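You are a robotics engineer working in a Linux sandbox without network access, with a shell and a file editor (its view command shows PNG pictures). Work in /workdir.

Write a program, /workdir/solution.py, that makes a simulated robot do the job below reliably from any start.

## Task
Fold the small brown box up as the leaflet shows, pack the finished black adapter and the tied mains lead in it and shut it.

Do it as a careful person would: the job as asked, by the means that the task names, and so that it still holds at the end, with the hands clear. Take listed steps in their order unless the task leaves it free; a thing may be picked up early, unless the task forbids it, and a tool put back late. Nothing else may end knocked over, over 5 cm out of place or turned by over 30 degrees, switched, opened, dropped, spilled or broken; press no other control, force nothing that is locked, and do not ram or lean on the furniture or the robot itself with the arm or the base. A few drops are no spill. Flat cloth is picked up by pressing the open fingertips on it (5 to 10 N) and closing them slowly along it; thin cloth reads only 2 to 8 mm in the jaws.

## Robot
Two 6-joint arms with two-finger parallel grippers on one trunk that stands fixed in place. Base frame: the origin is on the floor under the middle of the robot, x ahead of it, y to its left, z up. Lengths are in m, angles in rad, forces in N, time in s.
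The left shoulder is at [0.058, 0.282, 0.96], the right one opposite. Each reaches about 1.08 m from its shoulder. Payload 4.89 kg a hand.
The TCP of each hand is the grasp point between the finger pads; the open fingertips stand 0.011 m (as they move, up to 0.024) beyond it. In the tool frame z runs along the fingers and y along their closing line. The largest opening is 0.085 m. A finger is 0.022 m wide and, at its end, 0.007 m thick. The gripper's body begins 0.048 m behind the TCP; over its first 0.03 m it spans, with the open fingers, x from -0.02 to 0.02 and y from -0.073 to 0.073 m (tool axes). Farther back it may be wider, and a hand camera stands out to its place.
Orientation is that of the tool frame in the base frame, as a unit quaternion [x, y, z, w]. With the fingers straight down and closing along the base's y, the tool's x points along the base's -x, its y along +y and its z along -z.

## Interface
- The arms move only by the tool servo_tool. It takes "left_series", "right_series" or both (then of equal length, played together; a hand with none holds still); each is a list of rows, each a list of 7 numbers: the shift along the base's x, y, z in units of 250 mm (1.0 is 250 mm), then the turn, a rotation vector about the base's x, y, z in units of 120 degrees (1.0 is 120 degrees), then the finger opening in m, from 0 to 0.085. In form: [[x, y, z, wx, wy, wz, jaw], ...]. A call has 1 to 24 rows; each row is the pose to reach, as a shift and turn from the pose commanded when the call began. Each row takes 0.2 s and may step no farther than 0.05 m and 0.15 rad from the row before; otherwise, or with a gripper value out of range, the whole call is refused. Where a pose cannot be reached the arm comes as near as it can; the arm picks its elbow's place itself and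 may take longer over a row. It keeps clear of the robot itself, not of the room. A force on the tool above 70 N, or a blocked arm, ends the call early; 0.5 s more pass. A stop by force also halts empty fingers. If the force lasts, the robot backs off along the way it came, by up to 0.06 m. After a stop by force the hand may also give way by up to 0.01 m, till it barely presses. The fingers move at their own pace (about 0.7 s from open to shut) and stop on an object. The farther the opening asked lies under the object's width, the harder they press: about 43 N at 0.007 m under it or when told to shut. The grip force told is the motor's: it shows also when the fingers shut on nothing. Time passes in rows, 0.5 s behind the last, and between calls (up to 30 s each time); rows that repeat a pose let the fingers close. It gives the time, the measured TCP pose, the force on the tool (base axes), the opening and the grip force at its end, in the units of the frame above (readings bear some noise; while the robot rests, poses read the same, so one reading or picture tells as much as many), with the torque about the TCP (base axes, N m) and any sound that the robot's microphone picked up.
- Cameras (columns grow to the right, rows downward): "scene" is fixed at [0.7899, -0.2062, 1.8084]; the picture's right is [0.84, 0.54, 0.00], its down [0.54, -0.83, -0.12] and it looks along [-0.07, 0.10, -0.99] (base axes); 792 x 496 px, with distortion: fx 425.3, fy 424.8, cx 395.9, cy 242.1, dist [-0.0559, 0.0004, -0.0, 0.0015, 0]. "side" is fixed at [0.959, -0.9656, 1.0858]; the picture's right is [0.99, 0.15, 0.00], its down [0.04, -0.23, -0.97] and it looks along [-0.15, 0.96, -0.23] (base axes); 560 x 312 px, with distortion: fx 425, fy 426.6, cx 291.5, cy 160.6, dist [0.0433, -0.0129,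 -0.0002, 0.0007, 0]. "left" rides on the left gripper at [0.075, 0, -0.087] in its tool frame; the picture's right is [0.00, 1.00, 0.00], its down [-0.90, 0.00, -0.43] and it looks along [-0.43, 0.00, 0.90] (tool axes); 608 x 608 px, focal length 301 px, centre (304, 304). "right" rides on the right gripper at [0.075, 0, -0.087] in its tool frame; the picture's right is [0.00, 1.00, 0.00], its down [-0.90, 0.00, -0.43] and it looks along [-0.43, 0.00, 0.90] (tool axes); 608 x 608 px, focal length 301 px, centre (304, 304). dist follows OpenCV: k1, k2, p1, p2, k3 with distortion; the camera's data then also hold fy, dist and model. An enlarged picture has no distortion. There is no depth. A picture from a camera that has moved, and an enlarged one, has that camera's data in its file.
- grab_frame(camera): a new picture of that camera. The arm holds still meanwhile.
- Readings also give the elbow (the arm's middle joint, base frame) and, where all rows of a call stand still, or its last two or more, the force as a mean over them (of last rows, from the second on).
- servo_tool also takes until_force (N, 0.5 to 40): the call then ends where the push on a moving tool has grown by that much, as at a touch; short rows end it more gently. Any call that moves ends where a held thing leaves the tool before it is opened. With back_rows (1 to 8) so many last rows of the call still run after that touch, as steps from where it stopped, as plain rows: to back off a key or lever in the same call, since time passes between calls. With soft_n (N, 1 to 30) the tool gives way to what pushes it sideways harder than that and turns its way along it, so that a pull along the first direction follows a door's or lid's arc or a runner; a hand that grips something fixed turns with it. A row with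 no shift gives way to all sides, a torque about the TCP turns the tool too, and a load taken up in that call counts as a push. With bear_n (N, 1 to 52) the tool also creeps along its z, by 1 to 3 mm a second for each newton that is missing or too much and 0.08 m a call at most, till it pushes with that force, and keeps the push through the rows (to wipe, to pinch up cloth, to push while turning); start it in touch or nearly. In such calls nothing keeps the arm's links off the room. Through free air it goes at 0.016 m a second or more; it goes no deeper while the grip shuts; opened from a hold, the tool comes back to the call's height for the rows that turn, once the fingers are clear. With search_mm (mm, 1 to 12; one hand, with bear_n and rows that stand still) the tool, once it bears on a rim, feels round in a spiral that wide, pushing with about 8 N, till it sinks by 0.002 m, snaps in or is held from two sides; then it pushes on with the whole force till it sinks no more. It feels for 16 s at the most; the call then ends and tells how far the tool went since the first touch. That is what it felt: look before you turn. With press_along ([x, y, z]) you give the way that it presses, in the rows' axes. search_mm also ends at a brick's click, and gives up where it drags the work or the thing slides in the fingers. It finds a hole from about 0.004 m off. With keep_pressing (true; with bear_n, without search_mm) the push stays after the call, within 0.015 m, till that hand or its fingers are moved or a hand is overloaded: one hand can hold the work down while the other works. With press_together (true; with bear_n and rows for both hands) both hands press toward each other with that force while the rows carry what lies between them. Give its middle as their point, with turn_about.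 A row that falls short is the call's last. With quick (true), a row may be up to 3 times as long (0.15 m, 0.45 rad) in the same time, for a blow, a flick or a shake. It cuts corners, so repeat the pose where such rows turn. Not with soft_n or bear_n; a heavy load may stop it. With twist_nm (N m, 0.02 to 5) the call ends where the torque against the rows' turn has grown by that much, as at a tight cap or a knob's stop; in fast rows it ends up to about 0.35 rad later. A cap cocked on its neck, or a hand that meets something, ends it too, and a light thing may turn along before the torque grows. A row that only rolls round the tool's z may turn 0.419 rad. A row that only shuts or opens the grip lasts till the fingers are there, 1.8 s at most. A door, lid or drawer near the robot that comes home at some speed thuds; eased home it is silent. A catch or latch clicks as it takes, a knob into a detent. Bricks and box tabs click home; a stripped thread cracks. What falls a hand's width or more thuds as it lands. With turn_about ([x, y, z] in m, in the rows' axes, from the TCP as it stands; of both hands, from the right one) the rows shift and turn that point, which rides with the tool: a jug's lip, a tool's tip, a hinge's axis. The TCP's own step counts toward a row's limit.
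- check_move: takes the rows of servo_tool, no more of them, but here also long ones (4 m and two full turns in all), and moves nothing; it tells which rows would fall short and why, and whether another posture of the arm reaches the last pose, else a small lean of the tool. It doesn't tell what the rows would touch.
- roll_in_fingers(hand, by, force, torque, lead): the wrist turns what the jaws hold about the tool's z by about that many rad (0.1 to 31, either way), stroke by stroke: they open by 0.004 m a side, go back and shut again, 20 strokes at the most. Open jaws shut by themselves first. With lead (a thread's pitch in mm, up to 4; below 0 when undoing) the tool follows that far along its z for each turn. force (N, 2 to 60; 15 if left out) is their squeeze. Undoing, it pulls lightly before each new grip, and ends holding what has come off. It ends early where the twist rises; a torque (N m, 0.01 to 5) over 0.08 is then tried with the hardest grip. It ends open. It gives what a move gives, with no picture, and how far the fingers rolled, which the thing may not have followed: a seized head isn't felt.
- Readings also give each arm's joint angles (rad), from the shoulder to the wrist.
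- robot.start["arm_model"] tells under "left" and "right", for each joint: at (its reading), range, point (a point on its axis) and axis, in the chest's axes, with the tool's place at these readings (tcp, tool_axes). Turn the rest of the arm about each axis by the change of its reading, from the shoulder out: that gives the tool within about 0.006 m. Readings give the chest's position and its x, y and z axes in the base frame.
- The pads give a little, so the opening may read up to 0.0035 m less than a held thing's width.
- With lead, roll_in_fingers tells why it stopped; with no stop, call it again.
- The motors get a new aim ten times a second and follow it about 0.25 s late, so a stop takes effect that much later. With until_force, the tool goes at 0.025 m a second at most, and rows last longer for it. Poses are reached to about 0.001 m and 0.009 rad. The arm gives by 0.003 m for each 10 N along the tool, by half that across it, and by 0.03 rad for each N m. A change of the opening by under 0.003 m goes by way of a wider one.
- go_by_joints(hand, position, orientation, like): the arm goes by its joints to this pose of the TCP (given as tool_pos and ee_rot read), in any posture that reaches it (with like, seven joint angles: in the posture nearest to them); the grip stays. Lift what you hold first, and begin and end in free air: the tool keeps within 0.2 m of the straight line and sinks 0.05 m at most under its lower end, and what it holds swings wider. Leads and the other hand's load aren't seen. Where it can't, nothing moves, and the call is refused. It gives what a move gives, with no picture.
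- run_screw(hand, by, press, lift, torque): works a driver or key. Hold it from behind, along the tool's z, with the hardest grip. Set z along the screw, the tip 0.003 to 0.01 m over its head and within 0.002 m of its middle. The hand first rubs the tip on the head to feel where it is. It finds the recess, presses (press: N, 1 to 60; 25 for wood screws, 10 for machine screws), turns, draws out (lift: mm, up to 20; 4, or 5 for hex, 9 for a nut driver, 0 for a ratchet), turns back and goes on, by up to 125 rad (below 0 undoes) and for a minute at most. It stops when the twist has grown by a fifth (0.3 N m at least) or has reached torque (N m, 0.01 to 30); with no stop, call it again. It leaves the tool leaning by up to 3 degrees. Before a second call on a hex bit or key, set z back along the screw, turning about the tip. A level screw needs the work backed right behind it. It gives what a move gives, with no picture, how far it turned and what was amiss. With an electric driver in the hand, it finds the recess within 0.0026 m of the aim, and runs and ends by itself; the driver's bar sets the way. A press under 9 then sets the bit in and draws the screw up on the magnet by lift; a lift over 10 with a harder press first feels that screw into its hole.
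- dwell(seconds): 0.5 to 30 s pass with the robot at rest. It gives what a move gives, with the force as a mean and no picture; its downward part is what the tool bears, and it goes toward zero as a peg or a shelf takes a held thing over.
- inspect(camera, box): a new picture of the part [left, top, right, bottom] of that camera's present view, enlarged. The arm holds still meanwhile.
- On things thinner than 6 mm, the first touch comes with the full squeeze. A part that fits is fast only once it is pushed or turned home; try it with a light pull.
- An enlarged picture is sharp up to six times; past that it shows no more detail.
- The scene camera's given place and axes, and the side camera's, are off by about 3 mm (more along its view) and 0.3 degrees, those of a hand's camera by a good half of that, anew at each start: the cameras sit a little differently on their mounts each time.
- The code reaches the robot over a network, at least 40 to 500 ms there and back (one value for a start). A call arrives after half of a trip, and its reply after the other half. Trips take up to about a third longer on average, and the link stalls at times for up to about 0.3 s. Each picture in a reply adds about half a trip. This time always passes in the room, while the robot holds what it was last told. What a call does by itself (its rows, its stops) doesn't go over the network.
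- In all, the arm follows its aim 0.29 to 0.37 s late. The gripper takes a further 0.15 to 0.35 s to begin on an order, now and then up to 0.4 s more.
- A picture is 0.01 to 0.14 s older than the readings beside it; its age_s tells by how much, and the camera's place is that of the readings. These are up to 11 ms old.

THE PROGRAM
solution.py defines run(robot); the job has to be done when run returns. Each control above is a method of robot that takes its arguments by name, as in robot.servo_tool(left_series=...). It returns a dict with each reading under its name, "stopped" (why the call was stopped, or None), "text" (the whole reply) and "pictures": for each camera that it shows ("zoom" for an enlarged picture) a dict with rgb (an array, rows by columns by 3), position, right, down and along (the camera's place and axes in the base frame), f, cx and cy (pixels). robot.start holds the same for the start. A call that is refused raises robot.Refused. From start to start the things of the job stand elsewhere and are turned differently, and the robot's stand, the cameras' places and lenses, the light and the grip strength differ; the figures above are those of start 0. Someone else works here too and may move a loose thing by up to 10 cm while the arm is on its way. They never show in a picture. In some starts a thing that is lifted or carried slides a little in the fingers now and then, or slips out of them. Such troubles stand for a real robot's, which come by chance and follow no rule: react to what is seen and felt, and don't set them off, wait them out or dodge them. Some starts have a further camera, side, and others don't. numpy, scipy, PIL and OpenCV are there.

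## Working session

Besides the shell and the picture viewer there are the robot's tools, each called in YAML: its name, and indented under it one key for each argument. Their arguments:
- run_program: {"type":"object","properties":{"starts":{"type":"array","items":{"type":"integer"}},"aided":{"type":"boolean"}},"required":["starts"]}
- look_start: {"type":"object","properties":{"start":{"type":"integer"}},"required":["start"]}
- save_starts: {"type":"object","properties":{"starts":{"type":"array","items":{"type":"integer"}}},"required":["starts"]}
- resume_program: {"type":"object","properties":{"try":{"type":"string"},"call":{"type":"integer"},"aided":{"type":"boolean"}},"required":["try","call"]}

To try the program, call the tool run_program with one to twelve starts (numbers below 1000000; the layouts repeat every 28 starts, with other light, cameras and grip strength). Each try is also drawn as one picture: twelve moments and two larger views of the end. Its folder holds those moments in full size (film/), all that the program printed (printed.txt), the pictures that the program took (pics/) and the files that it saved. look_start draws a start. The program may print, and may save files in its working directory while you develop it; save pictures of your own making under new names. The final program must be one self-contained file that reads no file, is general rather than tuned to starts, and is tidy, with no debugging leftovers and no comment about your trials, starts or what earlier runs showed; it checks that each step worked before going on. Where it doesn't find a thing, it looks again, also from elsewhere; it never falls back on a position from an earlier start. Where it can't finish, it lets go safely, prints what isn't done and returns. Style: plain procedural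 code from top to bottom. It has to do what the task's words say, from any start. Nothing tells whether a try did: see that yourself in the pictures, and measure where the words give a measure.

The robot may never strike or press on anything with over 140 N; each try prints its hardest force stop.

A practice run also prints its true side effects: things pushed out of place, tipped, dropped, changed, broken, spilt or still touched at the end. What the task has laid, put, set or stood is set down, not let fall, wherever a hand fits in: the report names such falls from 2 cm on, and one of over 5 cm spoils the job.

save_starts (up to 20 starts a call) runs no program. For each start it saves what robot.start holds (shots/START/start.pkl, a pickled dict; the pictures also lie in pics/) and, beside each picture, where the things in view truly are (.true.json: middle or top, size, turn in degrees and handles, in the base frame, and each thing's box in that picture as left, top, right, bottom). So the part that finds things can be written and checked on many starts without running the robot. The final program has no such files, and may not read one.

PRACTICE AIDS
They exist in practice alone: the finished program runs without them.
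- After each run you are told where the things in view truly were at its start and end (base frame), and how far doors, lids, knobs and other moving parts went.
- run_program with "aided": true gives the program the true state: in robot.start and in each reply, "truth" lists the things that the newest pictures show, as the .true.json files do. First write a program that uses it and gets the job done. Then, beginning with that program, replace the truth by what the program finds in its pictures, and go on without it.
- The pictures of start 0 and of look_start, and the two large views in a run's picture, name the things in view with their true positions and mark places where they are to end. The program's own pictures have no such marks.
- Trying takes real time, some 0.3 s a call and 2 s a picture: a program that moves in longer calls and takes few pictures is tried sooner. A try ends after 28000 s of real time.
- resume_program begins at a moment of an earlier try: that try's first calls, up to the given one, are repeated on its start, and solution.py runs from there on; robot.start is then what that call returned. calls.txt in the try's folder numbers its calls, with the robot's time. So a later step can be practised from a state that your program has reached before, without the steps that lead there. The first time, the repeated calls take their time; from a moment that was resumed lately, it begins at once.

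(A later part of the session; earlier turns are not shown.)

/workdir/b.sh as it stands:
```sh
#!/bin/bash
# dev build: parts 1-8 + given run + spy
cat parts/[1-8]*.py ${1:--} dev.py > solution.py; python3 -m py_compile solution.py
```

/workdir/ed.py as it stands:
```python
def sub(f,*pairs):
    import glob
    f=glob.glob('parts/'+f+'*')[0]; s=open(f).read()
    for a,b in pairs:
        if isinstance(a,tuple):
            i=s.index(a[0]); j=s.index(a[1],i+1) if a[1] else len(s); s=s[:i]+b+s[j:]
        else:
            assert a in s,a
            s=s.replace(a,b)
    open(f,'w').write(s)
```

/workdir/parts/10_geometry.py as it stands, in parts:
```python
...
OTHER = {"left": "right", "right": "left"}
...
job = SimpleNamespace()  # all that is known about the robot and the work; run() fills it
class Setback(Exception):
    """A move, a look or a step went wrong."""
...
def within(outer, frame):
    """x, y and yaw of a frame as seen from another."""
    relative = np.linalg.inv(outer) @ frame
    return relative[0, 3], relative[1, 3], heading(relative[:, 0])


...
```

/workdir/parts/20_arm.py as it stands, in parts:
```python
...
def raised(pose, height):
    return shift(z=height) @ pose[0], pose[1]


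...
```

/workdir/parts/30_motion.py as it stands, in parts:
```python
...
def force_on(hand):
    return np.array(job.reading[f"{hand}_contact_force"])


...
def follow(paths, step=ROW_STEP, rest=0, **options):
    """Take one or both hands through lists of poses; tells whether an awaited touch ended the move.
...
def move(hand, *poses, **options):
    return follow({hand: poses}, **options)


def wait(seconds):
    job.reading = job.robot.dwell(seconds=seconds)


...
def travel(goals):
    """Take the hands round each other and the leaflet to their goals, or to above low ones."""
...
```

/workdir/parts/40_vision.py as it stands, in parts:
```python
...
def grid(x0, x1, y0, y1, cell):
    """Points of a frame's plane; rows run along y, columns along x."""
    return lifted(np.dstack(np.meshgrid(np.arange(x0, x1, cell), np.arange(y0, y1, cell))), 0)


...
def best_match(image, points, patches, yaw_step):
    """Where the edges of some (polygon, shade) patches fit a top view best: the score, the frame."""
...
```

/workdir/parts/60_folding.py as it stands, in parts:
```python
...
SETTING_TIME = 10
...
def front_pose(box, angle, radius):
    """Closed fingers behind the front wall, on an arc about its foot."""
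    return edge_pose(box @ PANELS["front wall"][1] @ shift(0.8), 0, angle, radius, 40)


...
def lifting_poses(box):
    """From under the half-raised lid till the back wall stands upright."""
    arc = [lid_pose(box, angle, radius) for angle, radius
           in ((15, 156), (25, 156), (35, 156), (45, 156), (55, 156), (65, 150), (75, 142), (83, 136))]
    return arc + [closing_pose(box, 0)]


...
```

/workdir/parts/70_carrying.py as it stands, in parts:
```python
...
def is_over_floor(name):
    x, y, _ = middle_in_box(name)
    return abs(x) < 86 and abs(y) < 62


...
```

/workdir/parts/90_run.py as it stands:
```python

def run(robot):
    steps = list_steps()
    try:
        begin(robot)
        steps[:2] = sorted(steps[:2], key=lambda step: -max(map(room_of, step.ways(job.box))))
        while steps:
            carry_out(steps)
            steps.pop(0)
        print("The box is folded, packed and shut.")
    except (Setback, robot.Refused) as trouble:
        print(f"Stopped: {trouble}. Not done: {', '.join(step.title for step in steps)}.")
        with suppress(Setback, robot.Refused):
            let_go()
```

```bash
cd /workdir && grep -A16 'D .* fold up the left wing' runs/035_start8/log.txt | cut -c6-130; grep -B8 'met something' runs/035_start4/log.txt | cut -c1-130; grep -B2 -A8 'C adapter' runs/035_start4/log.txt | sed -n 12,26p | cut -c1-130
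```

```text
 fold up the left wing
208 549 take_places>travel  l [150.5 193.1 53.9] F[ 0.4 -0.4 0.1] j0.2 r [ 0.6 148.6 94.2] F[-0. 0.1 0.3] j0.3  
209 554 take_places>lower_until_touch TOUCH r [ -1.6 151.2 3.4] F[0.7 0.3 1.1] j0.3  
210 556 fold_up>take_places  r [ -1.8 151. 1.8] F[-2.4 -0.3 20.1] j0.3  
211 557 fold_up>scoop  l [149.6 194.1 5.7] F[-0.1 -0.9 -0.3] j0.2  
212 559 fold_up>scoop  l [142.3 193.4 1.4] F[ 4.2 -1.7 0.2] j0.2  
213 561 fold_up>scoop  l [133.4 193.4 28.4] F[ 0.4 -1.2 0.8] j0.2 RW=2 
214 562 fold_up>scoop  l [146.1 193.6 2.6] F[-0. -0.7 0.7] j0.2  
215 565 fold_up>scoop  l [113.4 194.2 25.9] F[-0.2 0. -0.3] j0.2 RW=4 
216 568 f>fold_up  l [ 62.1 192.7 17.4] F[-1.1 -0.1 -0.3] j0.2  
217 578 f>fold_up   
218 581 f>fold_up  l [114. 194.5 86.1] F[ 0.2 -0.1 0.4] j0.2  
219 585 look_from>travel  l [ 41.6 165.9 330.2] F[ 0.8 -0.5 0.4] j85.0 r [ 156. -261.8 327.9] F[-0.4 -0.4 0.1] j85.0  
220 survey>look_from pic left 
221 survey>look_from pic right 
95 [ 0.8 -0. 0.1] RW=4(2)
222 591 take_places>travel  l [150.3 192.5 53.1] F[-0. -0.2 -0.3] j0.2 r [ 0. 153.9 89.8] F[-0.1 -0.5 0. ] j0.3  
   . 33 survey>look_from pic right 
S  0.96 [ 0.1 0.5 -0.1] RS=96(96) RF=-39(-40) RB=-39(-39)
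D 64 fold up the right side
   . 34 69 pick_up>travel  l [141.8 202.2 328.9] F[ 0.6 -0.4 0.8] j85.0 r [ -45.3 -265.9 122. ] F[-0.3 0.7 0. ] j85.0  
   . 35 f>look_closely pic right 
C adapter True [-1. -0. -2.]
   . 36 71 take_to>pick_up  r [ -40.4 -266.7 72.3] F[-0.2 1.3 0.2] j85.0  
   . 37 73 pick_up>lower_until_touch TOUCH r [ -41.2 -268.1 46.2] F[ 0.9 -0.5 1. ] j85.0  
P Trouble as I tried to fold up the left side: the fingers met something on their way down to the adapter
--
   . 43 84 hover_and_look>travel  l [141.7 202.5 330.2] F[ 0.3 0.3 -0.6] j85.0 r [ -51.9 -327.8 122.8] F[0.2 0.5 0.2] j85.0  
   . 44 f>look_closely pic right 
C adapter True [-1.  2. -3.]
   . 45 89 slide_box>travel  l [83.1 1.2 86.3] F[-0.8 0.1 0.4] j25.9 r [ -60.1 -199. 329.3] F[-0.4 0.6 -0.3] j85.0  
   . 46 92 slide_box>lower_until_touch  l [82.5 -0.8 32.4] F[0.2 0.4 0.8] j25.9  
   . 47 94 slide_box>set_jaw  l [82.6 -0.8 31.9] F[-0.3 0.4 -0.1] j2.0  
   . 48 97 f>slide_box  l [ 84. -80.2 32.2] F[0.9 3.1 4.3] j2.0  
   . 49 99 slide_box>set_jaw  l [ 84. -80.2 32.6] F[ 0.3 -1.1 0. ] j26.2  
   . 50 100 f>slide_box  l [ 83.5 -79.3 91.9] F[ 1.4 -0.6 0.3] j26.2  
B slid to [170.   0. -12.]
   . 51 104 look_from>travel  l [ 9.2 279.2 330.6] F[-0.3 0.1 -1.8] j85.0 r [ 60.9 -118.3 330.2] F[-0.2 -0.2 0.3] j85.0  
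--
   . 233 630 pick_up>travel  l [ 4.8 281.9 330.2] F[-0.3 -0.9 0.4] j85.0 r [ 62.2 -281. 122.6] F[ 0.6 -0. -0.4] j85.0  
   . 234 f>look_closely pic right 
```

```bash
cd /workdir && python3 - <<'E'
from ed import sub
sub('60',("    move(hand, arc(0, reach + 8, -2, 5), rest=1)\n","    move(hand, *[arc(0, reach + 8, -2, height) for height in (12, 6, 3)], rest=2)\n"),
("[front_pose(box, 90, 46), front_pose(box, 20, 130)]","[front_pose(box, 94, 80), front_pose(box, 20, 130)]"),
("arc(70, 85), arc(76, 70), arc(82, 55), arc(90, 46))","arc(70, 88), arc(78, 82), arc(86, 80), arc(94, 80))"),
("move(way.hand, arc(60, 46), arc(20, 130))","move(way.hand, arc(70, 80), arc(45, 84), arc(20, 130))"),
(("def shut_lid(way)",None),'''def tuck_flap_in(closer, guider, tilt):
    """Hold the lid at a tilt, push its flap back over the front wall, and lower it; tells whether it went in."""
    lid, guide = partial(closing_pose, job.box), partial(guide_pose, job.box)
    move(closer, lid(tilt))
    move(guider, guide(-90, 58), guide(-95, 85), guide(-84, 104), guide(-68, 98), guide(-57, 88), guide(-49, 81))
    follow({closer: [lid(angle) for angle in np.linspace(tilt, 70, 7)[1:]],
            guider: [guide(-49, 80), guide(-49, 78), guide(-50, 76.5), guide(-51.5, 75), guide(-52.5, 74),
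                     guide(-54, 74), guide(-70, 74), guide(-110, 90)]})
    return force_on(closer)[2] < 7


def shut_lid(way):
    """Bend the lid over, the other hand keeping the box from sliding and then steering the flap."""
    closer, guider = way.hand, OTHER[way.hand]
    lid, guide = partial(closing_pose, job.box), partial(guide_pose, job.box)
    travel({closer: way.poses[0], guider: guide(-80, 45)})
    follow({closer: way.poses[:2], guider: [guide(-80, 45), guide(-64, 45)]}, step=25)
    move(closer, *lifting_poses(job.box), *[lid(angle) for angle in range(6, 47, 8)])
    for tilt in (58, 56, 54):
        if tuck_flap_in(closer, guider, tilt):
            break
    else:
        raise Setback("the flap did not go in behind the front wall")
    move(closer, lid(76), lid(83), step=4)
    wait(3)
    move(closer, raised(lid(83), 12), raised(lid(83), 50))
    wait(SETTING_TIME)


'''))
sub('40',("def best_match(image, points, patches, yaw_step):","def best_match(image, points, patches, yaws):"),
("for yaw in np.arange(0, 360, yaw_step):","for yaw in yaws:"),
("footprint, 4)","footprint, range(0, 360, 4))"),
("def search_thing(name, view, points, yaw_step):","def search_thing(name, view, points, yaws):"),
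("thing.marks, yaw_step)","thing.marks, yaws)"))
sub('50',(("def sight_thing","def grip_pose"),'''def is_over_floor(frame):
    x, y, _ = within(job.box, frame)
    return abs(x) < 86 and abs(y) < 62


def sight_thing(name, views, near=None, span=100, cell=2.5, twist=180):
    """The best sighting (score, frame) of a thing: within a span and a twist of a frame, or anywhere."""
    points, yaw = grid(-40, 500, -580, 560, cell), 0
    if near is not None:
        x, y, yaw = within(job.bench, near)
        points = grid(x - span, x + span, y - span, y + span, cell)
    yaws = yaw + np.arange(-twist, twist, 2 * cell)
    return max((search_thing(name, view, points, yaws) for view in views), key=lambda sighting: sighting[0])


'''),("frame, 160, 1.5)","frame, 160, 1.5, 60 if is_over_floor(frame) else 180)"))
sub('70',(("def is_over_floor","def lies_in_lane"),""),("is_over_floor(name)","is_over_floor(grip[0])"))
E
./b.sh parts/90_run.py
```

```text
(no output)
```

run_program:
  starts: [2,5,7,9,10,12,13,15]
  aided: true

```text
start 2: the program ran to its end; ended at 673 s after 245 calls; force stops 0; side effects: none; picture: runs/036_start2/film.png
truly, at the start (base frame, m): small brown box middle [0.677, 0.073, 0.741], turned 82.0 degrees; finished black adapter middle [0.993, -0.192, 0.764], turned 74.0 degrees; small brown box inside top [0.676, 0.073, 0.742], turned 82.0 degrees; tied mains lead middle [0.561, 0.328, 0.754], turned 20.0 degrees; line lamp switch rocker middle [0.838, 0.413, 1.193], turned to 7.0 degrees (shut -7.0, open 7.0); small brown box left back ear middle [0.574, -0.028, 0.741], turned to 0.0 degrees (shut 90.0, open 0.0); small brown box left lid wing middle [0.485, -0.006, 0.741], turned to 0.0 degrees (shut 90.0, open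 0.0); small brown box left side middle [0.662, -0.04, 0.741], turned to -0.0 degrees (shut 90.0, open 0.0); small brown box right back ear middle [0.604, 0.198, 0.741], turned to 0.0 degrees (shut 90.0, open 0.0); small brown box right lid wing middle [0.512, 0.199, 0.741], turned to 0.0 degrees (shut 90.0, open 0.0); small brown box right side middle [0.692, 0.186, 0.741], turned to -0.0 degrees (shut 90.0, open 0.0); small brown box left front ear middle [0.751, -0.051, 0.741], turned to -0.0 degrees (shut 90.0, open 0.0); small brown box back wall middle [0.588, 0.085, 0.741], turned to -0.0 degrees (shut 90.0, open 0.0); small brown box lid middle [0.502, 0.096, 0.741], turned to -0.0 degrees (shut 90.0, open 0.0); small brown box right front ear middle [0.78, 0.174, 0.741], turned to -0.0 degrees (shut 90.0, open 0.0); small brown box lid flap middle [0.421, 0.107, 0.741], turned to -0.0 degrees (shut 90.0, open 0.0)
truly, at the end (base frame, m): small brown box middle [0.676, 0.111, 0.741], turned 34.0 degrees; finished black adapter middle [0.929, -0.232, 0.764], turned 89.0 degrees; small brown box inside top [0.676, 0.112, 0.742], turned 34.0 degrees; tied mains lead middle [0.561, 0.328, 0.754], turned 20.0 degrees; small brown box lid flap middle [0.557, 0.29, 0.839], turned to 72.1 degrees (shut 90.0, open 0.0); small brown box right lid wing middle [0.655, 0.289, 0.811], turned to 92.1 degrees (shut 90.0, open 0.0); line lamp switch rocker middle [0.838, 0.413, 1.193], turned to 7.0 degrees (shut -7.0, open 7.0); small brown box lid middle [0.584, 0.248, 0.79], turned to -0.2 degrees (shut 90.0, open 0.0); small brown box left lid wing middle [0.519, 0.198, 0.811], turned to 91.7 degrees (shut 90.0, open 0.0); small brown box wall top middle [0.71, 0.061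, 0.797], turned to 87.7 degrees (shut 90.0, open 0.0); small brown box right back ear middle [0.689, 0.192, 0.768], turned to 89.0 degrees (shut 90.0, open 0.0); small brown box back wall middle [0.628, 0.183, 0.753], turned to 25.6 degrees (shut 90.0, open 0.0); small brown box front wall middle [0.711, 0.059, 0.769], turned to 89.5 degrees (shut 90.0, open 0.0); small brown box left back ear middle [0.596, 0.13, 0.768], turned to 89.1 degrees (shut 90.0, open 0.0); small brown box inner wall middle [0.708, 0.063, 0.77], turned to 91.5 degrees (shut 90.0, open 0.0); small brown box right front ear middle [0.756, 0.092, 0.768], turned to 89.6 degrees (shut 90.0, open 0.0)
truly, parts that move: line lamp switch rocker turns from -7 (shut) to 7 (open) degrees: 7 at the start, 7 to 7 on the way, 7 at the end; small brown box left back ear turns from 90 (shut) to 0 (open) degrees: 0 at the start, -71.5 to 150 on the way, 89.1 at the end; small brown box left lid wing turns from 90 (shut) to 0 (open) degrees: 0 at the start, 0 to 154.5 on the way, 91.7 at the end; small brown box left side turns from 90 (shut) to 0 (open) degrees: -0 at the start, -0 to 161 on the way, 91.3 at the end; small brown box right back ear turns from 90 (shut) to 0 (open) degrees: 0 at the start, -67.7 to 149.8 on the way, 89 at the end; small brown box right lid wing turns from 90 (shut) to 0 (open) degrees: 0 at the start, 0 to 154.5 on the way, 92.1 at the end; small brown box right side turns from 90 (shut) to 0 (open) degrees: -0 at the start, -0 to 160 on the way, 91.3 at the end; small brown box left front ear turns from 90 (shut) to 0 (open) degrees: -0 at the start, -71.6 to 150.3 on the way, 89.6 at the end

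start 5: the program ran to its end; ended at 798 s after 298 calls; force stops 0; side effects: none; picture: runs/036_start5/film.png
truly, at the start (base frame, m): small brown box middle [0.7, 0.018, 0.741], turned 45.0 degrees; finished black adapter middle [0.912, -0.262, 0.764], turned -82.0 degrees; small brown box inside top [0.699, 0.019, 0.742], turned 45.0 degrees; tied mains lead middle [0.445, 0.191, 0.754], turned -110.0 degrees; leaflet middle [0.824, 0.254, 0.883], turned -48.0 degrees; small brown box right lid wing middle [0.647, 0.218, 0.741], turned to 0.0 degrees (shut 90.0, open 0.0); line lamp switch rocker middle [0.838, 0.343, 1.193], turned to 7.0 degrees (shut -7.0, open 7.0); small brown box lid flap middle [0.518, 0.202, 0.741], turned to -0.0 degrees (shut 90.0, open 0.0); small brown box lid middle [0.576, 0.143, 0.741], turned to -0.0 degrees (shut 90.0, open 0.0); small brown box left front ear middle [0.682, -0.126, 0.741], turned to -0.0 degrees (shut 90.0, open 0.0); small brown box right back ear middle [0.718, 0.161, 0.741], turned to 0.0 degrees (shut 90.0, open 0.0); small brown box back wall middle [0.636, 0.082, 0.741], turned to -0.0 degrees (shut 90.0, open 0.0); small brown box inner wall middle [0.806, -0.089, 0.741], turned to -0.0 degrees (shut 90.0, open 0.0); small brown box left lid wing middle [0.5, 0.073, 0.741], turned to 0.0 degrees (shut 90.0, open 0.0); small brown box wall top middle [0.785, -0.068, 0.741], turned to -0.0 degrees (shut 90.0, open 0.0); small brown box left side middle [0.619, -0.063, 0.741], turned to -0.0 degrees (shut 90.0, open 0.0)
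truly, at the end (base frame, m): small brown box middle [0.717, -0.072, 0.741], turned 35.0 degrees; finished black adapter middle [0.726, -0.088, 0.765], turned -56.0 degrees; small brown box inside top [0.717, -0.071, 0.742], turned 35.0 degrees; tied mains lead middle [0.694, -0.042, 0.756], turned 37.0 degrees; small brown box wall top middle [0.752, -0.121, 0.797], turned to 87.7 degrees (shut 90.0, open 0.0); line lamp switch rocker middle [0.838, 0.343, 1.193], turned to 7.0 degrees (shut -7.0, open 7.0); small brown box front wall middle [0.753, -0.123, 0.769], turned to 89.5 degrees (shut 90.0, open 0.0); small brown box lid flap middle [0.748, -0.116, 0.772], turned to 87.2 degrees (shut 90.0, open 0.0); small brown box inner wall middle [0.75, -0.119, 0.769], turned to 91.6 degrees (shut 90.0, open 0.0); small brown box right front ear middle [0.798, -0.089, 0.768], turned to 89.6 degrees (shut 90.0, open 0.0); leaflet middle [0.824, 0.254, 0.883], turned -48.0 degrees; small brown box left front ear middle [0.706, -0.153, 0.768], turned to 89.6 degrees (shut 90.0, open 0.0); small brown box lid middle [0.714, -0.067, 0.796], turned to 92.7 degrees (shut 90.0, open 0.0); small brown box back wall middle [0.681, -0.02, 0.769], turned to 87.9 degrees (shut 90.0, open 0.0); small brown box right back ear middle [0.728, 0.009, 0.768], turned to 89.6 degrees (shut 90.0, open 0.0); small brown box right lid wing middle [0.782, -0.023, 0.775], turned to 92.5 degrees (shut 90.0, open 0.0)
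truly, parts that move: small brown box right lid wing turns from 90 (shut) to 0 (open) degrees: 0 at the start, 0 to 155.2 on the way, 92.5 at the end; line lamp switch rocker turns from -7 (shut) to 7 (open) degrees: 7 at the start, 7 to 7 on the way, 7 at the end; small brown box lid flap turns from 90 (shut) to 0 (open) degrees: -0 at the start, -0 to 124.1 on the way, 87.2 at the end; small brown box lid turns from 90 (shut) to 0 (open) degrees: -0 at the start, -0.7 to 92.7 on the way, 92.7 at the end; small brown box left front ear turns from 90 (shut) to 0 (open) degrees: -0 at the start, -71.7 to 150.3 on the way, 89.6 at the end; small brown box right back ear turns from 90 (shut) to 0 (open) degrees: 0 at the start, -71.5 to 149.8 on the way, 89.6 at the end; small brown box back wall turns from 90 (shut) to 0 (open) degrees: -0 at the start, -0.4 to 90.4 on the way, 87.9 at the end; small brown box inner wall turns from 90 (shut) to 0 (open) degrees: -0 at the start, -0 to 105.2 on the way, 91.6 at the end

start 7: the program ran to its end; ended at 802 s after 287 calls; force stops 0; side effects: none; picture: runs/036_start7/film.png
truly, at the start (base frame, m): small brown box middle [0.59, -0.025, 0.741], turned 38.0 degrees; finished black adapter middle [0.537, -0.296, 0.764], turned -155.0 degrees; small brown box inside top [0.589, -0.024, 0.742], turned 38.0 degrees; tied mains lead middle [0.506, 0.328, 0.754], turned -15.0 degrees; small brown box inner wall middle [0.681, -0.144, 0.741], turned to -0.0 degrees (shut 90.0, open 0.0); leaflet middle [0.842, -0.05, 0.883], turned -94.0 degrees; small brown box wall top middle [0.663, -0.12, 0.741], turned to -0.0 degrees (shut 90.0, open 0.0); small brown box front wall middle [0.644,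 -0.096, 0.741], turned to -0.0 degrees (shut 90.0, open 0.0); small brown box left front ear middle [0.554, -0.165, 0.741], turned to -0.0 degrees (shut 90.0, open 0.0); small brown box right lid wing middle [0.562, 0.181, 0.741], turned to 0.0 degrees (shut 90.0, open 0.0); small brown box lid middle [0.482, 0.115, 0.741], turned to -0.0 degrees (shut 90.0, open 0.0); small brown box right back ear middle [0.626, 0.115, 0.741], turned to 0.0 degrees (shut 90.0, open 0.0); small brown box lid flap middle [0.432, 0.181, 0.741], turned to -0.0 degrees (shut 90.0, open 0.0); small brown box back wall middle [0.535, 0.047, 0.741], turned to -0.0 degrees (shut 90.0, open 0.0); small brown box right front ear middle [0.734, -0.026, 0.741], turned to -0.0 degrees (shut 90.0, open 0.0); small brown box left lid wing middle [0.398, 0.055, 0.741], turned to 0.0 degrees (shut 90.0, open 0.0)
truly, at the end (base frame, m): small brown box middle [0.563, -0.081, 0.741], turned -3.0 degrees; finished black adapter middle [0.556, -0.104, 0.765], turned -94.0 degrees; small brown box inside top [0.563, -0.08, 0.742], turned -3.0 degrees; tied mains lead middle [0.564, -0.044, 0.756], turned -3.0 degrees; small brown box wall top middle [0.56, -0.141, 0.797], turned to 87.1 degrees (shut 90.0, open 0.0); small brown box right front ear middle [0.616, -0.144, 0.768], turned to 89.6 degrees (shut 90.0, open 0.0); small brown box front wall middle [0.56, -0.143, 0.769], turned to 89.5 degrees (shut 90.0, open 0.0); small brown box inner wall middle [0.56, -0.138, 0.77], turned to 92.2 degrees (shut 90.0, open 0.0); small brown box lid flap middle [0.56, -0.136, 0.769], turned to 87.7 degrees (shut 90.0, open 0.0); small brown box lid middle [0.563, -0.077, 0.795], turned to 92.4 degrees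 (shut 90.0, open 0.0); small brown box right lid wing middle [0.644, -0.084, 0.774], turned to 93.3 degrees (shut 90.0, open 0.0); small brown box right side middle [0.648, -0.086, 0.769], turned to 91.3 degrees (shut 90.0, open 0.0); small brown box left front ear middle [0.503, -0.138, 0.769], turned to 89.6 degrees (shut 90.0, open 0.0); leaflet middle [0.842, -0.05, 0.883], turned -94.0 degrees; small brown box right back ear middle [0.622, -0.024, 0.768], turned to 89.6 degrees (shut 90.0, open 0.0); small brown box left lid wing middle [0.481, -0.076, 0.774], turned to 91.9 degrees (shut 90.0, open 0.0)
truly, parts that move: small brown box inner wall turns from 90 (shut) to 0 (open) degrees: -0 at the start, -0 to 105.9 on the way, 92.2 at the end; small brown box wall top turns from 90 (shut) to 0 (open) degrees: -0 at the start, -0.2 to 102.2 on the way, 87.1 at the end; small brown box front wall turns from 90 (shut) to 0 (open) degrees: -0 at the start, -0.1 to 90.5 on the way, 89.5 at the end; small brown box left front ear turns from 90 (shut) to 0 (open) degrees: -0 at the start, -71.5 to 149.7 on the way, 89.6 at the end; small brown box right lid wing turns from 90 (shut) to 0 (open) degrees: 0 at the start, 0 to 156.5 on the way, 93.3 at the end; small brown box lid turns from 90 (shut) to 0 (open) degrees: -0 at the start, -0.7 to 92.4 on the way, 92.4 at the end; small brown box right back ear turns from 90 (shut) to 0 (open) degrees: 0 at the start, -71.5 to 149 on the way, 89.6 at the end; small brown box lid flap turns from 90 (shut) to 0 (open) degrees: -0 at the start, -0 to 124.6 on the way, 87.7 at the end

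start 9: the program ran to its end; ended at 881 s after 287 calls; force stops 0; side effects: none; picture: runs/036_start9/film.png
truly, at the start (base frame, m): small brown box middle [0.56, -0.099, 0.741], turned -126.0 degrees; finished black adapter middle [1.005, -0.345, 0.764], turned 34.0 degrees; small brown box inside top [0.561, -0.1, 0.742], turned -126.0 degrees; tied mains lead middle [0.482, 0.213, 0.754], turned -124.0 degrees; small brown box right lid wing middle [0.644, -0.289, 0.741], turned to 0.0 degrees (shut 90.0, open 0.0); small brown box left front ear middle [0.555, 0.045, 0.741], turned to -0.0 degrees (shut 90.0, open 0.0); small brown box right back ear middle [0.564, -0.244, 0.741], turned to 0.0 degrees (shut 90.0, open 0.0); small brown box lid middle [0.702, -0.203, 0.741], turned to -0.0 degrees (shut 90.0, open 0.0); small brown box lid flap middle [0.769, -0.252, 0.741], turned to -0.0 degrees (shut 90.0, open 0.0); small brown box left side middle [0.627, -0.007, 0.741], turned to -0.0 degrees (shut 90.0, open 0.0); small brown box back wall middle [0.632, -0.152, 0.741], turned to -0.0 degrees (shut 90.0, open 0.0); leaflet middle [0.879, 0.032, 0.883], turned -45.0 degrees; small brown box right side middle [0.492, -0.191, 0.741], turned to -0.0 degrees (shut 90.0, open 0.0); small brown box left back ear middle [0.699, -0.06, 0.741], turned to 0.0 degrees (shut 90.0, open 0.0); small brown box wall top middle [0.462, -0.028, 0.741], turned to -0.0 degrees (shut 90.0, open 0.0); small brown box inner wall middle [0.438, -0.01, 0.741], turned to -0.0 degrees (shut 90.0, open 0.0)
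truly, at the end (base frame, m): small brown box middle [0.606, -0.076, 0.741], turned -136.0 degrees; finished black adapter middle [0.595, -0.059, 0.765], turned 134.0 degrees; small brown box inside top [0.607, -0.076, 0.742], turned -136.0 degrees; tied mains lead middle [0.637, -0.102, 0.756], turned -136.0 degrees; small brown box wall top middle [0.564, -0.033, 0.797], turned to 87.9 degrees (shut 90.0, open 0.0); small brown box left front ear middle [0.604, 0.006, 0.768], turned to 89.6 degrees (shut 90.0, open 0.0); small brown box lid flap middle [0.568, -0.037, 0.773], turned to 87.7 degrees (shut 90.0, open 0.0); small brown box front wall middle [0.562, -0.031, 0.769], turned to 89.5 degrees (shut 90.0, open 0.0); small brown box inner wall middle [0.566, -0.035, 0.769], turned to 91.4 degrees (shut 90.0, open 0.0); small brown box lid middle [0.61, -0.08, 0.797], turned to 92.1 degrees (shut 90.0, open 0.0); small brown box right front ear middle [0.524, -0.072, 0.768], turned to 89.6 degrees (shut 90.0, open 0.0); small brown box left lid wing middle [0.665, -0.02, 0.776], turned to 93.2 degrees (shut 90.0, open 0.0); leaflet middle [0.879, 0.032, 0.883], turned -45.0 degrees; small brown box left side middle [0.667, -0.016, 0.769], turned to 91.3 degrees (shut 90.0, open 0.0); small brown box right lid wing middle [0.549, -0.134, 0.776], turned to 92.2 degrees (shut 90.0, open 0.0); small brown box left back ear middle [0.688, -0.079, 0.768], turned to 89.6 degrees (shut 90.0, open 0.0)
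truly, parts that move: small brown box right lid wing turns from 90 (shut) to 0 (open) degrees: 0 at the start, 0 to 154.9 on the way, 92.2 at the end; small brown box left front ear turns from 90 (shut) to 0 (open) degrees: -0 at the start, -67.5 to 149.7 on the way, 89.6 at the end; small brown box right back ear turns from 90 (shut) to 0 (open) degrees: 0 at the start, -71.2 to 149.5 on the way, 89.6 at the end; small brown box lid turns from 90 (shut) to 0 (open) degrees: -0 at the start, -0.7 to 92.4 on the way, 92.1 at the end; small brown box lid flap turns from 90 (shut) to 0 (open) degrees: -0 at the start, -0 to 124.5 on the way, 87.7 at the end; small brown box left side turns from 90 (shut) to 0 (open) degrees: -0 at the start, -0 to 159.9 on the way, 91.3 at the end; small brown box back wall turns from 90 (shut) to 0 (open) degrees: -0 at the start, -0.7 to 90.4 on the way, 87.9 at the end; small brown box right side turns from 90 (shut) to 0 (open) degrees: -0 at the start, -0 to 161 on the way, 90.6 at the end

start 10: the program ran to its end; ended at 830 s after 298 calls; force stops 0; side effects: none; picture: runs/036_start10/film.png
truly, at the start (base frame, m): small brown box middle [0.7, -0.009, 0.741], turned 56.0 degrees; finished black adapter middle [0.915, -0.227, 0.764], turned -128.0 degrees; small brown box inside top [0.699, -0.008, 0.742], turned 56.0 degrees; tied mains lead middle [0.55, 0.319, 0.754], turned -105.0 degrees; line lamp switch rocker middle [0.838, 0.413, 1.193], turned to 7.0 degrees (shut -7.0, open 7.0); small brown box left front ear middle [0.711, -0.153, 0.741], turned to -0.0 degrees (shut 90.0, open 0.0); small brown box left side middle [0.637, -0.104, 0.741], turned to -0.0 degrees (shut 90.0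, open 0.0); small brown box right lid wing middle [0.607, 0.177, 0.741], turned to 0.0 degrees (shut 90.0, open 0.0); small brown box inner wall middle [0.825, -0.092, 0.741], turned to -0.0 degrees (shut 90.0, open 0.0); small brown box wall top middle [0.8, -0.075, 0.741], turned to -0.0 degrees (shut 90.0, open 0.0); small brown box front wall middle [0.775, -0.059, 0.741], turned to -0.0 degrees (shut 90.0, open 0.0); small brown box right back ear middle [0.689, 0.136, 0.741], turned to 0.0 degrees (shut 90.0, open 0.0); small brown box left back ear middle [0.563, -0.054, 0.741], turned to 0.0 degrees (shut 90.0, open 0.0); small brown box lid flap middle [0.484, 0.135, 0.741], turned to -0.0 degrees (shut 90.0, open 0.0); small brown box lid middle [0.553, 0.089, 0.741], turned to -0.0 degrees (shut 90.0, open 0.0); leaflet middle [0.93, 0.221, 0.883], turned -45.0 degrees
truly, at the end (base frame, m): small brown box middle [0.743, -0.007, 0.741], turned 45.0 degrees; finished black adapter middle [0.752, -0.025, 0.765], turned -47.0 degrees; small brown box inside top [0.742, -0.006, 0.742], turned 45.0 degrees; tied mains lead middle [0.715, 0.02, 0.756], turned 45.0 degrees; small brown box wall top middle [0.786, -0.049, 0.797], turned to 87.7 degrees (shut 90.0, open 0.0); small brown box lid middle [0.739, -0.003, 0.797], turned to 92.0 degrees (shut 90.0, open 0.0); small brown box lid flap middle [0.781, -0.045, 0.773], turned to 87.8 degrees (shut 90.0, open 0.0); small brown box left front ear middle [0.746, -0.089, 0.768], turned to 89.6 degrees (shut 90.0, open 0.0); small brown box front wall middle [0.788, -0.051, 0.769], turned to 89.5 degrees (shut 90.0, open 0.0); small brown box inner wall middle [0.784, -0.047, 0.769], turned to 91.6 degrees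 (shut 90.0, open 0.0); small brown box right front ear middle [0.825, -0.009, 0.768], turned to 89.6 degrees (shut 90.0, open 0.0); line lamp switch rocker middle [0.838, 0.413, 1.193], turned to 7.0 degrees (shut -7.0, open 7.0); small brown box left lid wing middle [0.684, -0.063, 0.776], turned to 92.7 degrees (shut 90.0, open 0.0); small brown box left side middle [0.683, -0.068, 0.769], turned to 91.3 degrees (shut 90.0, open 0.0); small brown box right lid wing middle [0.799, 0.053, 0.776], turned to 92.8 degrees (shut 90.0, open 0.0); small brown box right side middle [0.803, 0.054, 0.769], turned to 91.2 degrees (shut 90.0, open 0.0)
truly, parts that move: line lamp switch rocker turns from -7 (shut) to 7 (open) degrees: 7 at the start, 7 to 7 on the way, 7 at the end; small brown box left front ear turns from 90 (shut) to 0 (open) degrees: -0 at the start, -71 to 150 on the way, 89.6 at the end; small brown box left side turns from 90 (shut) to 0 (open) degrees: -0 at the start, -0 to 160.9 on the way, 91.3 at the end; small brown box right lid wing turns from 90 (shut) to 0 (open) degrees: 0 at the start, 0 to 156 on the way, 92.8 at the end; small brown box inner wall turns from 90 (shut) to 0 (open) degrees: -0 at the start, -0 to 104.7 on the way, 91.6 at the end; small brown box wall top turns from 90 (shut) to 0 (open) degrees: -0 at the start, -0 to 102.4 on the way, 87.7 at the end; small brown box front wall turns from 90 (shut) to 0 (open) degrees: -0 at the start, -0.1 to 90.5 on the way, 89.5 at the end; small brown box right back ear turns from 90 (shut) to 0 (open) degrees: 0 at the start, -70.1 to 150.3 on the way, 89.6 at the end

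start 12: the program ran to its end; ended at 788 s after 277 calls; force stops 0; side effects: none; picture: runs/036_start12/film.png
truly, at the start (base frame, m): small brown box middle [0.651, 0.1, 0.741], turned 27.0 degrees; finished black adapter middle [0.892, -0.21, 0.764], turned -82.0 degrees; small brown box inside top [0.651, 0.101, 0.742], turned 27.0 degrees; tied mains lead middle [0.408, 0.226, 0.754], turned 82.0 degrees; line lamp switch rocker middle [0.767, 0.413, 1.193], turned to 7.0 degrees (shut -7.0, open 7.0); small brown box right lid wing middle [0.661, 0.308, 0.741], turned to 0.0 degrees (shut 90.0, open 0.0); leaflet middle [0.884, 0.203, 0.883], turned -46.0 degrees; small brown box right back ear middle [0.711, 0.232, 0.741], turned to 0.0 degrees (shut 90.0, open 0.0); small brown box lid middle [0.57, 0.257, 0.741], turned to 0.0 degrees (shut 90.0, open 0.0); small brown box left front ear middle [0.591, -0.031, 0.741], turned to -0.0 degrees (shut 90.0, open 0.0); small brown box lid flap middle [0.532, 0.33, 0.741], turned to -0.0 degrees (shut 90.0, open 0.0); small brown box back wall middle [0.61, 0.18, 0.741], turned to -0.0 degrees (shut 90.0, open 0.0); small brown box right side middle [0.753, 0.153, 0.741], turned to -0.0 degrees (shut 90.0, open 0.0); small brown box left side middle [0.55, 0.048, 0.741], turned to -0.0 degrees (shut 90.0, open 0.0); small brown box inner wall middle [0.72, -0.033, 0.741], turned to 0.0 degrees (shut 90.0, open 0.0); small brown box left lid wing middle [0.477, 0.213, 0.741], turned to 0.0 degrees (shut 90.0, open 0.0)
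truly, at the end (base frame, m): small brown box middle [0.673, -0.013, 0.741], turned 34.0 degrees; finished black adapter middle [0.68, -0.034, 0.765], turned -59.0 degrees; small brown box inside top [0.673, -0.012, 0.742], turned 34.0 degrees; tied mains lead middle [0.652, 0.017, 0.756], turned 34.0 degrees; small brown box wall top middle [0.707, -0.063, 0.797], turned to 87.7 degrees (shut 90.0, open 0.0); small brown box lid middle [0.671, -0.009, 0.796], turned to 91.6 degrees (shut 90.0, open 0.0); small brown box right front ear middle [0.753, -0.031, 0.768], turned to 89.6 degrees (shut 90.0, open 0.0); small brown box front wall middle [0.708, -0.064, 0.769], turned to 89.5 degrees (shut 90.0, open 0.0); small brown box lid flap middle [0.704, -0.058, 0.77], turned to 88.5 degrees (shut 90.0, open 0.0); small brown box inner wall middle [0.705, -0.06, 0.769], turned to 91.6 degrees (shut 90.0, open 0.0); line lamp switch rocker middle [0.767, 0.413, 1.193], turned to 7.0 degrees (shut -7.0, open 7.0); small brown box right lid wing middle [0.741, 0.034, 0.775], turned to 91.8 degrees (shut 90.0, open 0.0); small brown box right side middle [0.744, 0.035, 0.769], turned to 91.2 degrees (shut 90.0, open 0.0); small brown box left front ear middle [0.66, -0.094, 0.768], turned to 89.6 degrees (shut 90.0, open 0.0); small brown box left lid wing middle [0.605, -0.057, 0.775], turned to 92.8 degrees (shut 90.0, open 0.0); small brown box right back ear middle [0.687, 0.068, 0.768], turned to 89.6 degrees (shut 90.0, open 0.0)
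truly, parts that move: line lamp switch rocker turns from -7 (shut) to 7 (open) degrees: 7 at the start, 7 to 7 on the way, 7 at the end; small brown box right lid wing turns from 90 (shut) to 0 (open) degrees: 0 at the start, 0 to 154 on the way, 91.8 at the end; small brown box right back ear turns from 90 (shut) to 0 (open) degrees: 0 at the start, -71.6 to 150 on the way, 89.6 at the end; small brown box lid turns from 90 (shut) to 0 (open) degrees: 0 at the start, -1 to 91.6 on the way, 91.6 at the end; small brown box left front ear turns from 90 (shut) to 0 (open) degrees: -0 at the start, -71.3 to 150.5 on the way, 89.6 at the end; small brown box lid flap turns from 90 (shut) to 0 (open) degrees: -0 at the start, -0 to 126.8 on the way, 88.5 at the end; small brown box back wall turns from 90 (shut) to 0 (open) degrees: -0 at the start, -0.2 to 90.4 on the way, 89.6 at the end; small brown box right side turns from 90 (shut) to 0 (open) degrees: -0 at the start, -0 to 161.1 on the way, 91.2 at the end

start 13: the program ran to its end; ended at 828 s after 284 calls; force stops 0; side effects: none; picture: runs/036_start13/film.png
truly, at the start (base frame, m): small brown box middle [0.443, -0.414, 0.741], turned -7.0 degrees; finished black adapter middle [0.42, -0.696, 0.764], turned 79.0 degrees; small brown box inside top [0.443, -0.413, 0.742], turned -7.0 degrees; tied mains lead middle [0.393, -0.098, 0.754], turned -135.0 degrees; small brown box lid flap middle [0.473, -0.157, 0.741], turned to -0.0 degrees (shut 90.0, open 0.0); small brown box lid middle [0.464, -0.238, 0.741], turned to -0.0 degrees (shut 90.0, open 0.0); small brown box left lid wing middle [0.361, -0.223, 0.741], turned to 0.0 degrees (shut 90.0, open 0.0); small brown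 box right lid wing middle [0.567, -0.247, 0.741], turned to 0.0 degrees (shut 90.0, open 0.0); white adapter cover middle [0.43, -0.962, 0.749], turned 3.0 degrees; small brown box back wall middle [0.453, -0.324, 0.741], turned to -0.0 degrees (shut 90.0, open 0.0); white coiled lead middle [0.381, -1.126, 0.745], turned -175.0 degrees; small brown box left back ear middle [0.34, -0.312, 0.741], turned to 0.0 degrees (shut 90.0, open 0.0); line lamp switch rocker middle [0.835, -0.2, 1.193], turned to 7.0 degrees (shut -7.0, open 7.0); small brown box right back ear middle [0.566, -0.339, 0.741], turned to 0.0 degrees (shut 90.0, open 0.0); white adapter cover middle [0.524, -0.968, 0.749], turned -2.0 degrees
truly, at the end (base frame, m): small brown box middle [0.466, -0.338, 0.741], turned -15.0 degrees; finished black adapter middle [0.454, -0.357, 0.765], turned -106.0 degrees; small brown box inside top [0.466, -0.337, 0.742], turned -15.0 degrees; tied mains lead middle [0.474, -0.299, 0.756], turned -16.0 degrees; line lamp switch rocker middle [0.835, -0.2, 1.193], turned to 7.0 degrees (shut -7.0, open 7.0); small brown box back wall middle [0.482, -0.277, 0.769], turned to 87.9 degrees (shut 90.0, open 0.0); small brown box lid middle [0.467, -0.332, 0.796], turned to 92.5 degrees (shut 90.0, open 0.0); leaflet middle [0.733, -0.461, 0.883], turned -91.0 degrees; small brown box right back ear middle [0.535, -0.295, 0.768], turned to 89.6 degrees (shut 90.0, open 0.0); small brown box left back ear middle [0.427, -0.265, 0.768], turned to 89.5 degrees (shut 90.0, open 0.0); small brown box wall top middle [0.45, -0.396, 0.797], turned to 90.7 degrees (shut 90.0, open 0.0); small brown box right lid wing middle [0.545, -0.357, 0.776], turned to 92.5 degrees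 (shut 90.0, open 0.0); small brown box right front ear middle [0.504, -0.41, 0.768], turned to 89.6 degrees (shut 90.0, open 0.0); small brown box left lid wing middle [0.387, -0.314, 0.776], turned to 91.7 degrees (shut 90.0, open 0.0); small brown box right side middle [0.548, -0.361, 0.769], turned to 91.3 degrees (shut 90.0, open 0.0); small brown box left side middle [0.383, -0.315, 0.769], turned to 90.5 degrees (shut 90.0, open 0.0)
truly, parts that move: small brown box lid flap turns from 90 (shut) to 0 (open) degrees: -0 at the start, -0 to 122.2 on the way, 87.4 at the end; small brown box lid turns from 90 (shut) to 0 (open) degrees: -0 at the start, -0.7 to 92.5 on the way, 92.5 at the end; small brown box left lid wing turns from 90 (shut) to 0 (open) degrees: 0 at the start, 0 to 153.7 on the way, 91.7 at the end; small brown box right lid wing turns from 90 (shut) to 0 (open) degrees: 0 at the start, 0 to 155.1 on the way, 92.5 at the end; small brown box back wall turns from 90 (shut) to 0 (open) degrees: -0 at the start, -0.6 to 90.4 on the way, 87.9 at the end; small brown box left back ear turns from 90 (shut) to 0 (open) degrees: 0 at the start, -71.9 to 149.8 on the way, 89.5 at the end; line lamp switch rocker turns from -7 (shut) to 7 (open) degrees: 7 at the start, 7 to 7 on the way, 7 at the end; small brown box right back ear turns from 90 (shut) to 0 (open) degrees: 0 at the start, -72 to 150.3 on the way, 89.6 at the end

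start 15: the program ran to its end; ended at 859 s after 313 calls; force stops 1, the hardest at 70 N; side effects: none; picture: runs/036_start15/film.png
truly, at the start (base frame, m): small brown box middle [0.671, -0.029, 0.741], turned 35.0 degrees; finished black adapter middle [0.996, -0.195, 0.764], turned 177.0 degrees; small brown box inside top [0.67, -0.028, 0.742], turned 35.0 degrees; tied mains lead middle [0.476, 0.238, 0.754], turned 68.0 degrees; small brown box left front ear middle [0.628, -0.167, 0.741], turned to -0.0 degrees (shut 90.0, open 0.0); small brown box left side middle [0.577, -0.094, 0.741], turned to -0.0 degrees (shut 90.0, open 0.0); small brown box lid flap middle [0.523, 0.184, 0.741], turned to -0.0 degrees (shut 90.0, open 0.0); small brown box right lid wing middle [0.653, 0.178, 0.741], turned to 0.0 degrees (shut 90.0, open 0.0); small brown box lid middle [0.57, 0.116, 0.741], turned to -0.0 degrees (shut 90.0, open 0.0); line lamp switch rocker middle [0.802, 0.378, 1.193], turned to 7.0 degrees (shut -7.0, open 7.0); small brown box left back ear middle [0.526, -0.021, 0.741], turned to 0.0 degrees (shut 90.0, open 0.0); small brown box front wall middle [0.722, -0.103, 0.741], turned to -0.0 degrees (shut 90.0, open 0.0); small brown box right back ear middle [0.713, 0.109, 0.741], turned to 0.0 degrees (shut 90.0, open 0.0); small brown box wall top middle [0.739, -0.128, 0.741], turned to -0.0 degrees (shut 90.0, open 0.0); small brown box inner wall middle [0.756, -0.153, 0.741], turned to -0.0 degrees (shut 90.0, open 0.0); leaflet middle [0.878, 0.181, 0.883], turned -50.0 degrees
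truly, at the end (base frame, m): small brown box middle [0.691, -0.018, 0.741], turned 37.0 degrees; finished black adapter middle [0.702, -0.039, 0.765], turned -53.0 degrees; small brown box inside top [0.69, -0.018, 0.742], turned 37.0 degrees; tied mains lead middle [0.669, 0.013, 0.756], turned 36.0 degrees; small brown box wall top middle [0.727, -0.066, 0.797], turned to 87.3 degrees (shut 90.0, open 0.0); line lamp switch rocker middle [0.802, 0.378, 1.193], turned to 7.0 degrees (shut -7.0, open 7.0); small brown box front wall middle [0.729, -0.068, 0.769], turned to 89.5 degrees (shut 90.0, open 0.0); small brown box lid flap middle [0.723, -0.061, 0.772], turned to 87.5 degrees (shut 90.0, open 0.0); small brown box inner wall middle [0.726, -0.064, 0.77], turned to 91.9 degrees (shut 90.0, open 0.0); small brown box right front ear middle [0.772, -0.033, 0.768], turned to 89.6 degrees (shut 90.0, open 0.0); small brown box left front ear middle [0.682, -0.1, 0.768], turned to 89.6 degrees (shut 90.0, open 0.0); small brown box lid middle [0.688, -0.014, 0.797], turned to 92.4 degrees (shut 90.0, open 0.0); small brown box back wall middle [0.653, 0.032, 0.769], turned to 87.9 degrees (shut 90.0, open 0.0); small brown box right back ear middle [0.7, 0.063, 0.768], turned to 89.6 degrees (shut 90.0, open 0.0); small brown box left back ear middle [0.61, -0.004, 0.768], turned to 89.6 degrees (shut 90.0, open 0.0); small brown box right lid wing middle [0.755, 0.033, 0.776], turned to 91.1 degrees (shut 90.0, open 0.0)
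truly, parts that move: small brown box left front ear turns from 90 (shut) to 0 (open) degrees: -0 at the start, -73.8 to 150.3 on the way, 89.6 at the end; small brown box left side turns from 90 (shut) to 0 (open) degrees: -0 at the start, -0 to 161.8 on the way, 91.3 at the end; small brown box lid flap turns from 90 (shut) to 0 (open) degrees: -0 at the start, -0 to 125.1 on the way, 87.5 at the end; small brown box right lid wing turns from 90 (shut) to 0 (open) degrees: 0 at the start, 0 to 153.1 on the way, 91.1 at the end; small brown box lid turns from 90 (shut) to 0 (open) degrees: -0 at the start, -0.7 to 92.4 on the way, 92.4 at the end; line lamp switch rocker turns from -7 (shut) to 7 (open) degrees: 7 at the start, 7 to 7 on the way, 7 at the end; small brown box left back ear turns from 90 (shut) to 0 (open) degrees: 0 at the start, -73.6 to 150.3 on the way, 89.6 at the end; small brown box front wall turns from 90 (shut) to 0 (open) degrees: -0 at the start, -0.1 to 90.5 on the way, 89.5 at the end
```

```bash
cd /workdir && ./sm.sh 036 170; grep -B4 -A1 'passed its limit at 70' runs/036_start15/log.txt | head -7| cut -c6-170; grep -A14 'D .* stand the lid up' runs/036_start2/log.txt | cut -c1-150
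```

```text
21:27:13
== 036_start10
.. RS95; Cl+[-0 0 0] T lead [176 13 -101]. B slid to [185 180 -36]. LS95; LS91; RS91; LS91; RS91; a0.82 FW47; <click, click> FW90; BW32; BW1; LW93; B slid to [170 0 -0]. RW93; FL74; BW28; Ca+[-1 -0 -3] T adapter [9 4 -0] Ca+[-1 -1 -1].; Cl+[-0 5 -6]
P Trouble as I tried to pack the lead: the fingers did not close on the lead
. Cl+[-1 2 0] T lead [7 37 -0] Cl+[-0 0 0].; BW88;
P The box is folded, packed and shut.
== 036_start12
.. LS96; B slid to [170 -0 -12]. RS96; LS92; RS92; LS91; RS92; FW48 IW=12(1); Ca+[-1 -3 2] T adapter [ 87 -287 -78] IW=12(2) <click, click> FW90; BW33; BW2; LW93; RW92; e1.6 FL75; BW29; Ca+[-0 -2 2] T adapter [9 4 -0] Ca+[-1 -1 1].; Cl+[-1 -1 -3] T lead [7 37 -0] Cl+[-1 -2 3].; a0.82 BW90;
P The box is folded, packed and shut.
== 036_start13
 a0.77. RS96; Cl+[0 -0 1] T lead [-103 402 -128]. B slid to [185 90 -12]. LS96; LS90; RS91; LS90; RS92; FW48; <click, click> FW90; BW33; BW1; LW92; RW93; FL72; BW28; Ca+[-0 -2 1] T adapter [9 4 0] Ca+[-2 -0 -1].; Cl+[-0 -1 -0] T lead [7 37 -0] Cl+[-1 -1 1].; BW88 FL=87(95);
P The box is folded, packed and shut.
== 036_start15
.. Cl+[-1 -2 -3] T lead [-64 382 10]. RS95; LS96; LS92; RS92; LS91; RS92; FW48 IW=12(2); <click, click> FW90; BW33; BW1; LW93; RW91;
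   ! 206 584 fold_up>scoop  l [ -1.3 294.5 -0.5] F[ 0.4 -0.6 1. ] j0.2  stopped in row 3 (left hand): the force on the tool passed its limit at 70 N (the readings are fro
P Trouble as I tried to fold up the flap: stopped in row 3 (left hand): the force on the tool passed its limit at 70 N (the readings are from after the stop); the command
 FL20 FL74; BW29;.
P Trouble as I tried to pack the adapter: the arms have no room for it
.. Ca+[-0 -0 -1] T adapter [10 4 -0] Ca+[-2 -1 -2].; Cl+[-1 0 0] T lead [7 37 -0] Cl+[-1 0 1] e1.5; e1.9 BW88;
P The box is folded, packed and shut.
== 036_start2
.. LS96; B slid to [160 30 -12]. RS95; LS92; RS92; LS92; RS92; FW48 IW=12(2); <click, click> e1.4 FW90; BW32; BW1; LW92; RW92; e1.3 FL72; e1.3 BW28; e1.9 Ca+[-1 -2 2]
P Trouble as I tried to pack the adapter: the adapter met something on its way down
 NOTSEEN a0.02 e118.6
   ! 244 672 look_from>travel  l [ 56.5 346. 328.9] F[ 0.4 -0.4 -0.4] j85.0 r [ 39.7 -163.9 329. ] F[-0.4 0.4 -0.6] j85.0  right hand out of reach, approached as far as t
   ! 245 673 look_from>travel  l [ 66.5 377.2 330.1] F[-0.9 -0.7 -0.6] j85.0 r [ 41.3 -164.3 328.4] F[ 0.3 0.2 -0.2] j85.0  right hand out of reach, approached as far as 
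P Stopped: an arm fell short of its aim. Not done: pack the adapter, pack the lead, shut the lid.
== 036_start5
.. Cl+[-1 -0 0] T lead [-99 325 -134]. LS96; B slid to [160 30 -12]. RS96; LS91; RS91; LS91; RS92; Ca+[-0 -2 2] T adapter [ 9 -383 -169]. FW48 IW=12(2); <click, click> FW90; BW32; BW2; LW92; RW93; FL73; BW28; Ca+[-3 1 -5] T adapter [9 4 0] Ca+[-2 -0 -2].; Cl+[-0 0 0] T lead [7 37 -0] Cl+[-1 -0 1].; BW88 FL=87(95);
P The box is folded, packed and shut.
== 036_start7
.. Cl+[-1 -0 -1] LS96; RS96; LS91; RS91; LS90; RS92; Ca+[-1 -1 0] T adapter [-282 -197 -83]. B slid to [170 0 -0]. FW48 IW=12(2); <click, click> FW90 WT=87(96); BW33; BW1; LW92; RW93; e1.4 FL73; BW29; Ca+[-1 -0 -0] T adapter [9 4 -0] Ca+[-2 1 -3].; Cl+[-1 0 2] T lead [7 37 0] Cl+[-1 -2 -3].; BW90;
P The box is folded, packed and shut.
== 036_start9
.. LS95; B slid to [170 0 -180]. RS96; LS91; RS91; LS92; RS91; FW48 IW=13(2); <click, click> FW90; BW33; BW0; LW93; RW92; FL73; BW30;. Ca+[-1 -1 -0]
   ! 237 746 set_down>travel  r [-26.1 289.9 158.7] F[-0.2 1.1 0.4] j0.2  stopped in row 10 (right hand): the held thing left the tool; the commanded pose is now the meas
P Trouble as I tried to pack the adapter: stopped in row 10 (right hand): the held thing left the tool; the commanded pose is now the measured one
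. Ca+[-0 1 -2] T adapter [9 4 -0] Ca+[-2 -0 -2].; Cl+[-1 -0 1] T lead [7 37 -0] Cl+[-1 0 3].; BW88;
P The box is folded, packed and shut.
202 578 fold_up>scoop  l [ -1.7 292.7 0. ] F[-1.5 4.9 3.5] j0.2  
203 579 fold_up>scoop  l [ -1.7 292.7 0. ] F[-1.5 10. 4.1] j0.2  
204 581 fold_up>scoop  l [ 0.2 282.8 22.1] F[ 0.2 1.4 -0.2] j0.2 FL=43 
205 583 fold_up>scoop  l [ -2.4 300.6 -0.5] F[-1.5 0.1 7.3] j0.2 FL=20 
206 584 fold_up>scoop  l [ -1.3 294.5 -0.5] F[ 0.4 -0.6 1. ] j0.2  stopped in row 3 (left hand): the force on the tool passed its limit at 70 N (the readings are fro
uble as I tried to fold up the flap: stopped in row 3 (left hand): the force on the tool passed its limit at 70 N (the readings are from after the stop); the command
207 586 f>let_go  l [ -1.7 295.3 68.1] F[ 0.1 -0.3 0.1] j0.2  
D 606 stand the lid up
   . 220 612 draw_within_reach>travel  l [ 22.6 256. 329.8] F[-0.8 -0.4 -0.3] j85.0 r [ 174.5 -312.2 81.3] F[-0.4 -0.3 1. ] j25.9  
   . 221 614 draw_within_reach>travel  l [ 22.6 256. 329.8] F[-0.2 0.1 0.1] j85.0 r [ 203.1 -341.3 79.9] F[-0.4 1.5 1. ] j25.9  
   . 222 618 draw_within_reach>lower_until_touch TOUCH r [ 204.6 -339.9 27.9] F[-0.6 0.8 1.6] j25.9  
   . 223 621 make_room>draw_within_reach  r [ 102.2 -301.3 28.9] F[-0. -1.1 1. ] j25.9  
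   . 224 622 make_room>draw_within_reach  r [ 120.4 -308.2 28.4] F[-0.9 -0.4 0.5] j25.9  
   . 225 627 look_from>travel  l [ 22.7 255.9 329.7] F[ 0.7 -0.5 0. ] j85.0 r [ 26.9 -183.7 274.2] F[ 1.4 0.5 -0.1] j85.0  
   . 226 629 look_from>travel  l [ 21.9 256.2 329.4] F[ 0.3 0.1 -0.5] j85.0 r [ 4.7 -153.8 329.3] F[-0.1 -0.5 0.1] j85.0  
   . 227 survey>look_from pic left 
   . 228 survey>look_from pic right 
S  0.95 [-1.9 -0.5 -0. ]
   . 229 635 pick_up>travel  l [ 23.8 256.4 330.3] F[-1.1 0. 0.2] j85.0 r [ 12. -265.4 121.1] F[-0.2 0.5 -0.7] j85.0  
   . 230 f>look_closely pic right 
C adapter True [-1. -2.  2.]
   . 231 637 take_to>pick_up  r [ 13.7 -262.8 72.2] F[ 0.9 0.4 -0.1] j85.0  
```

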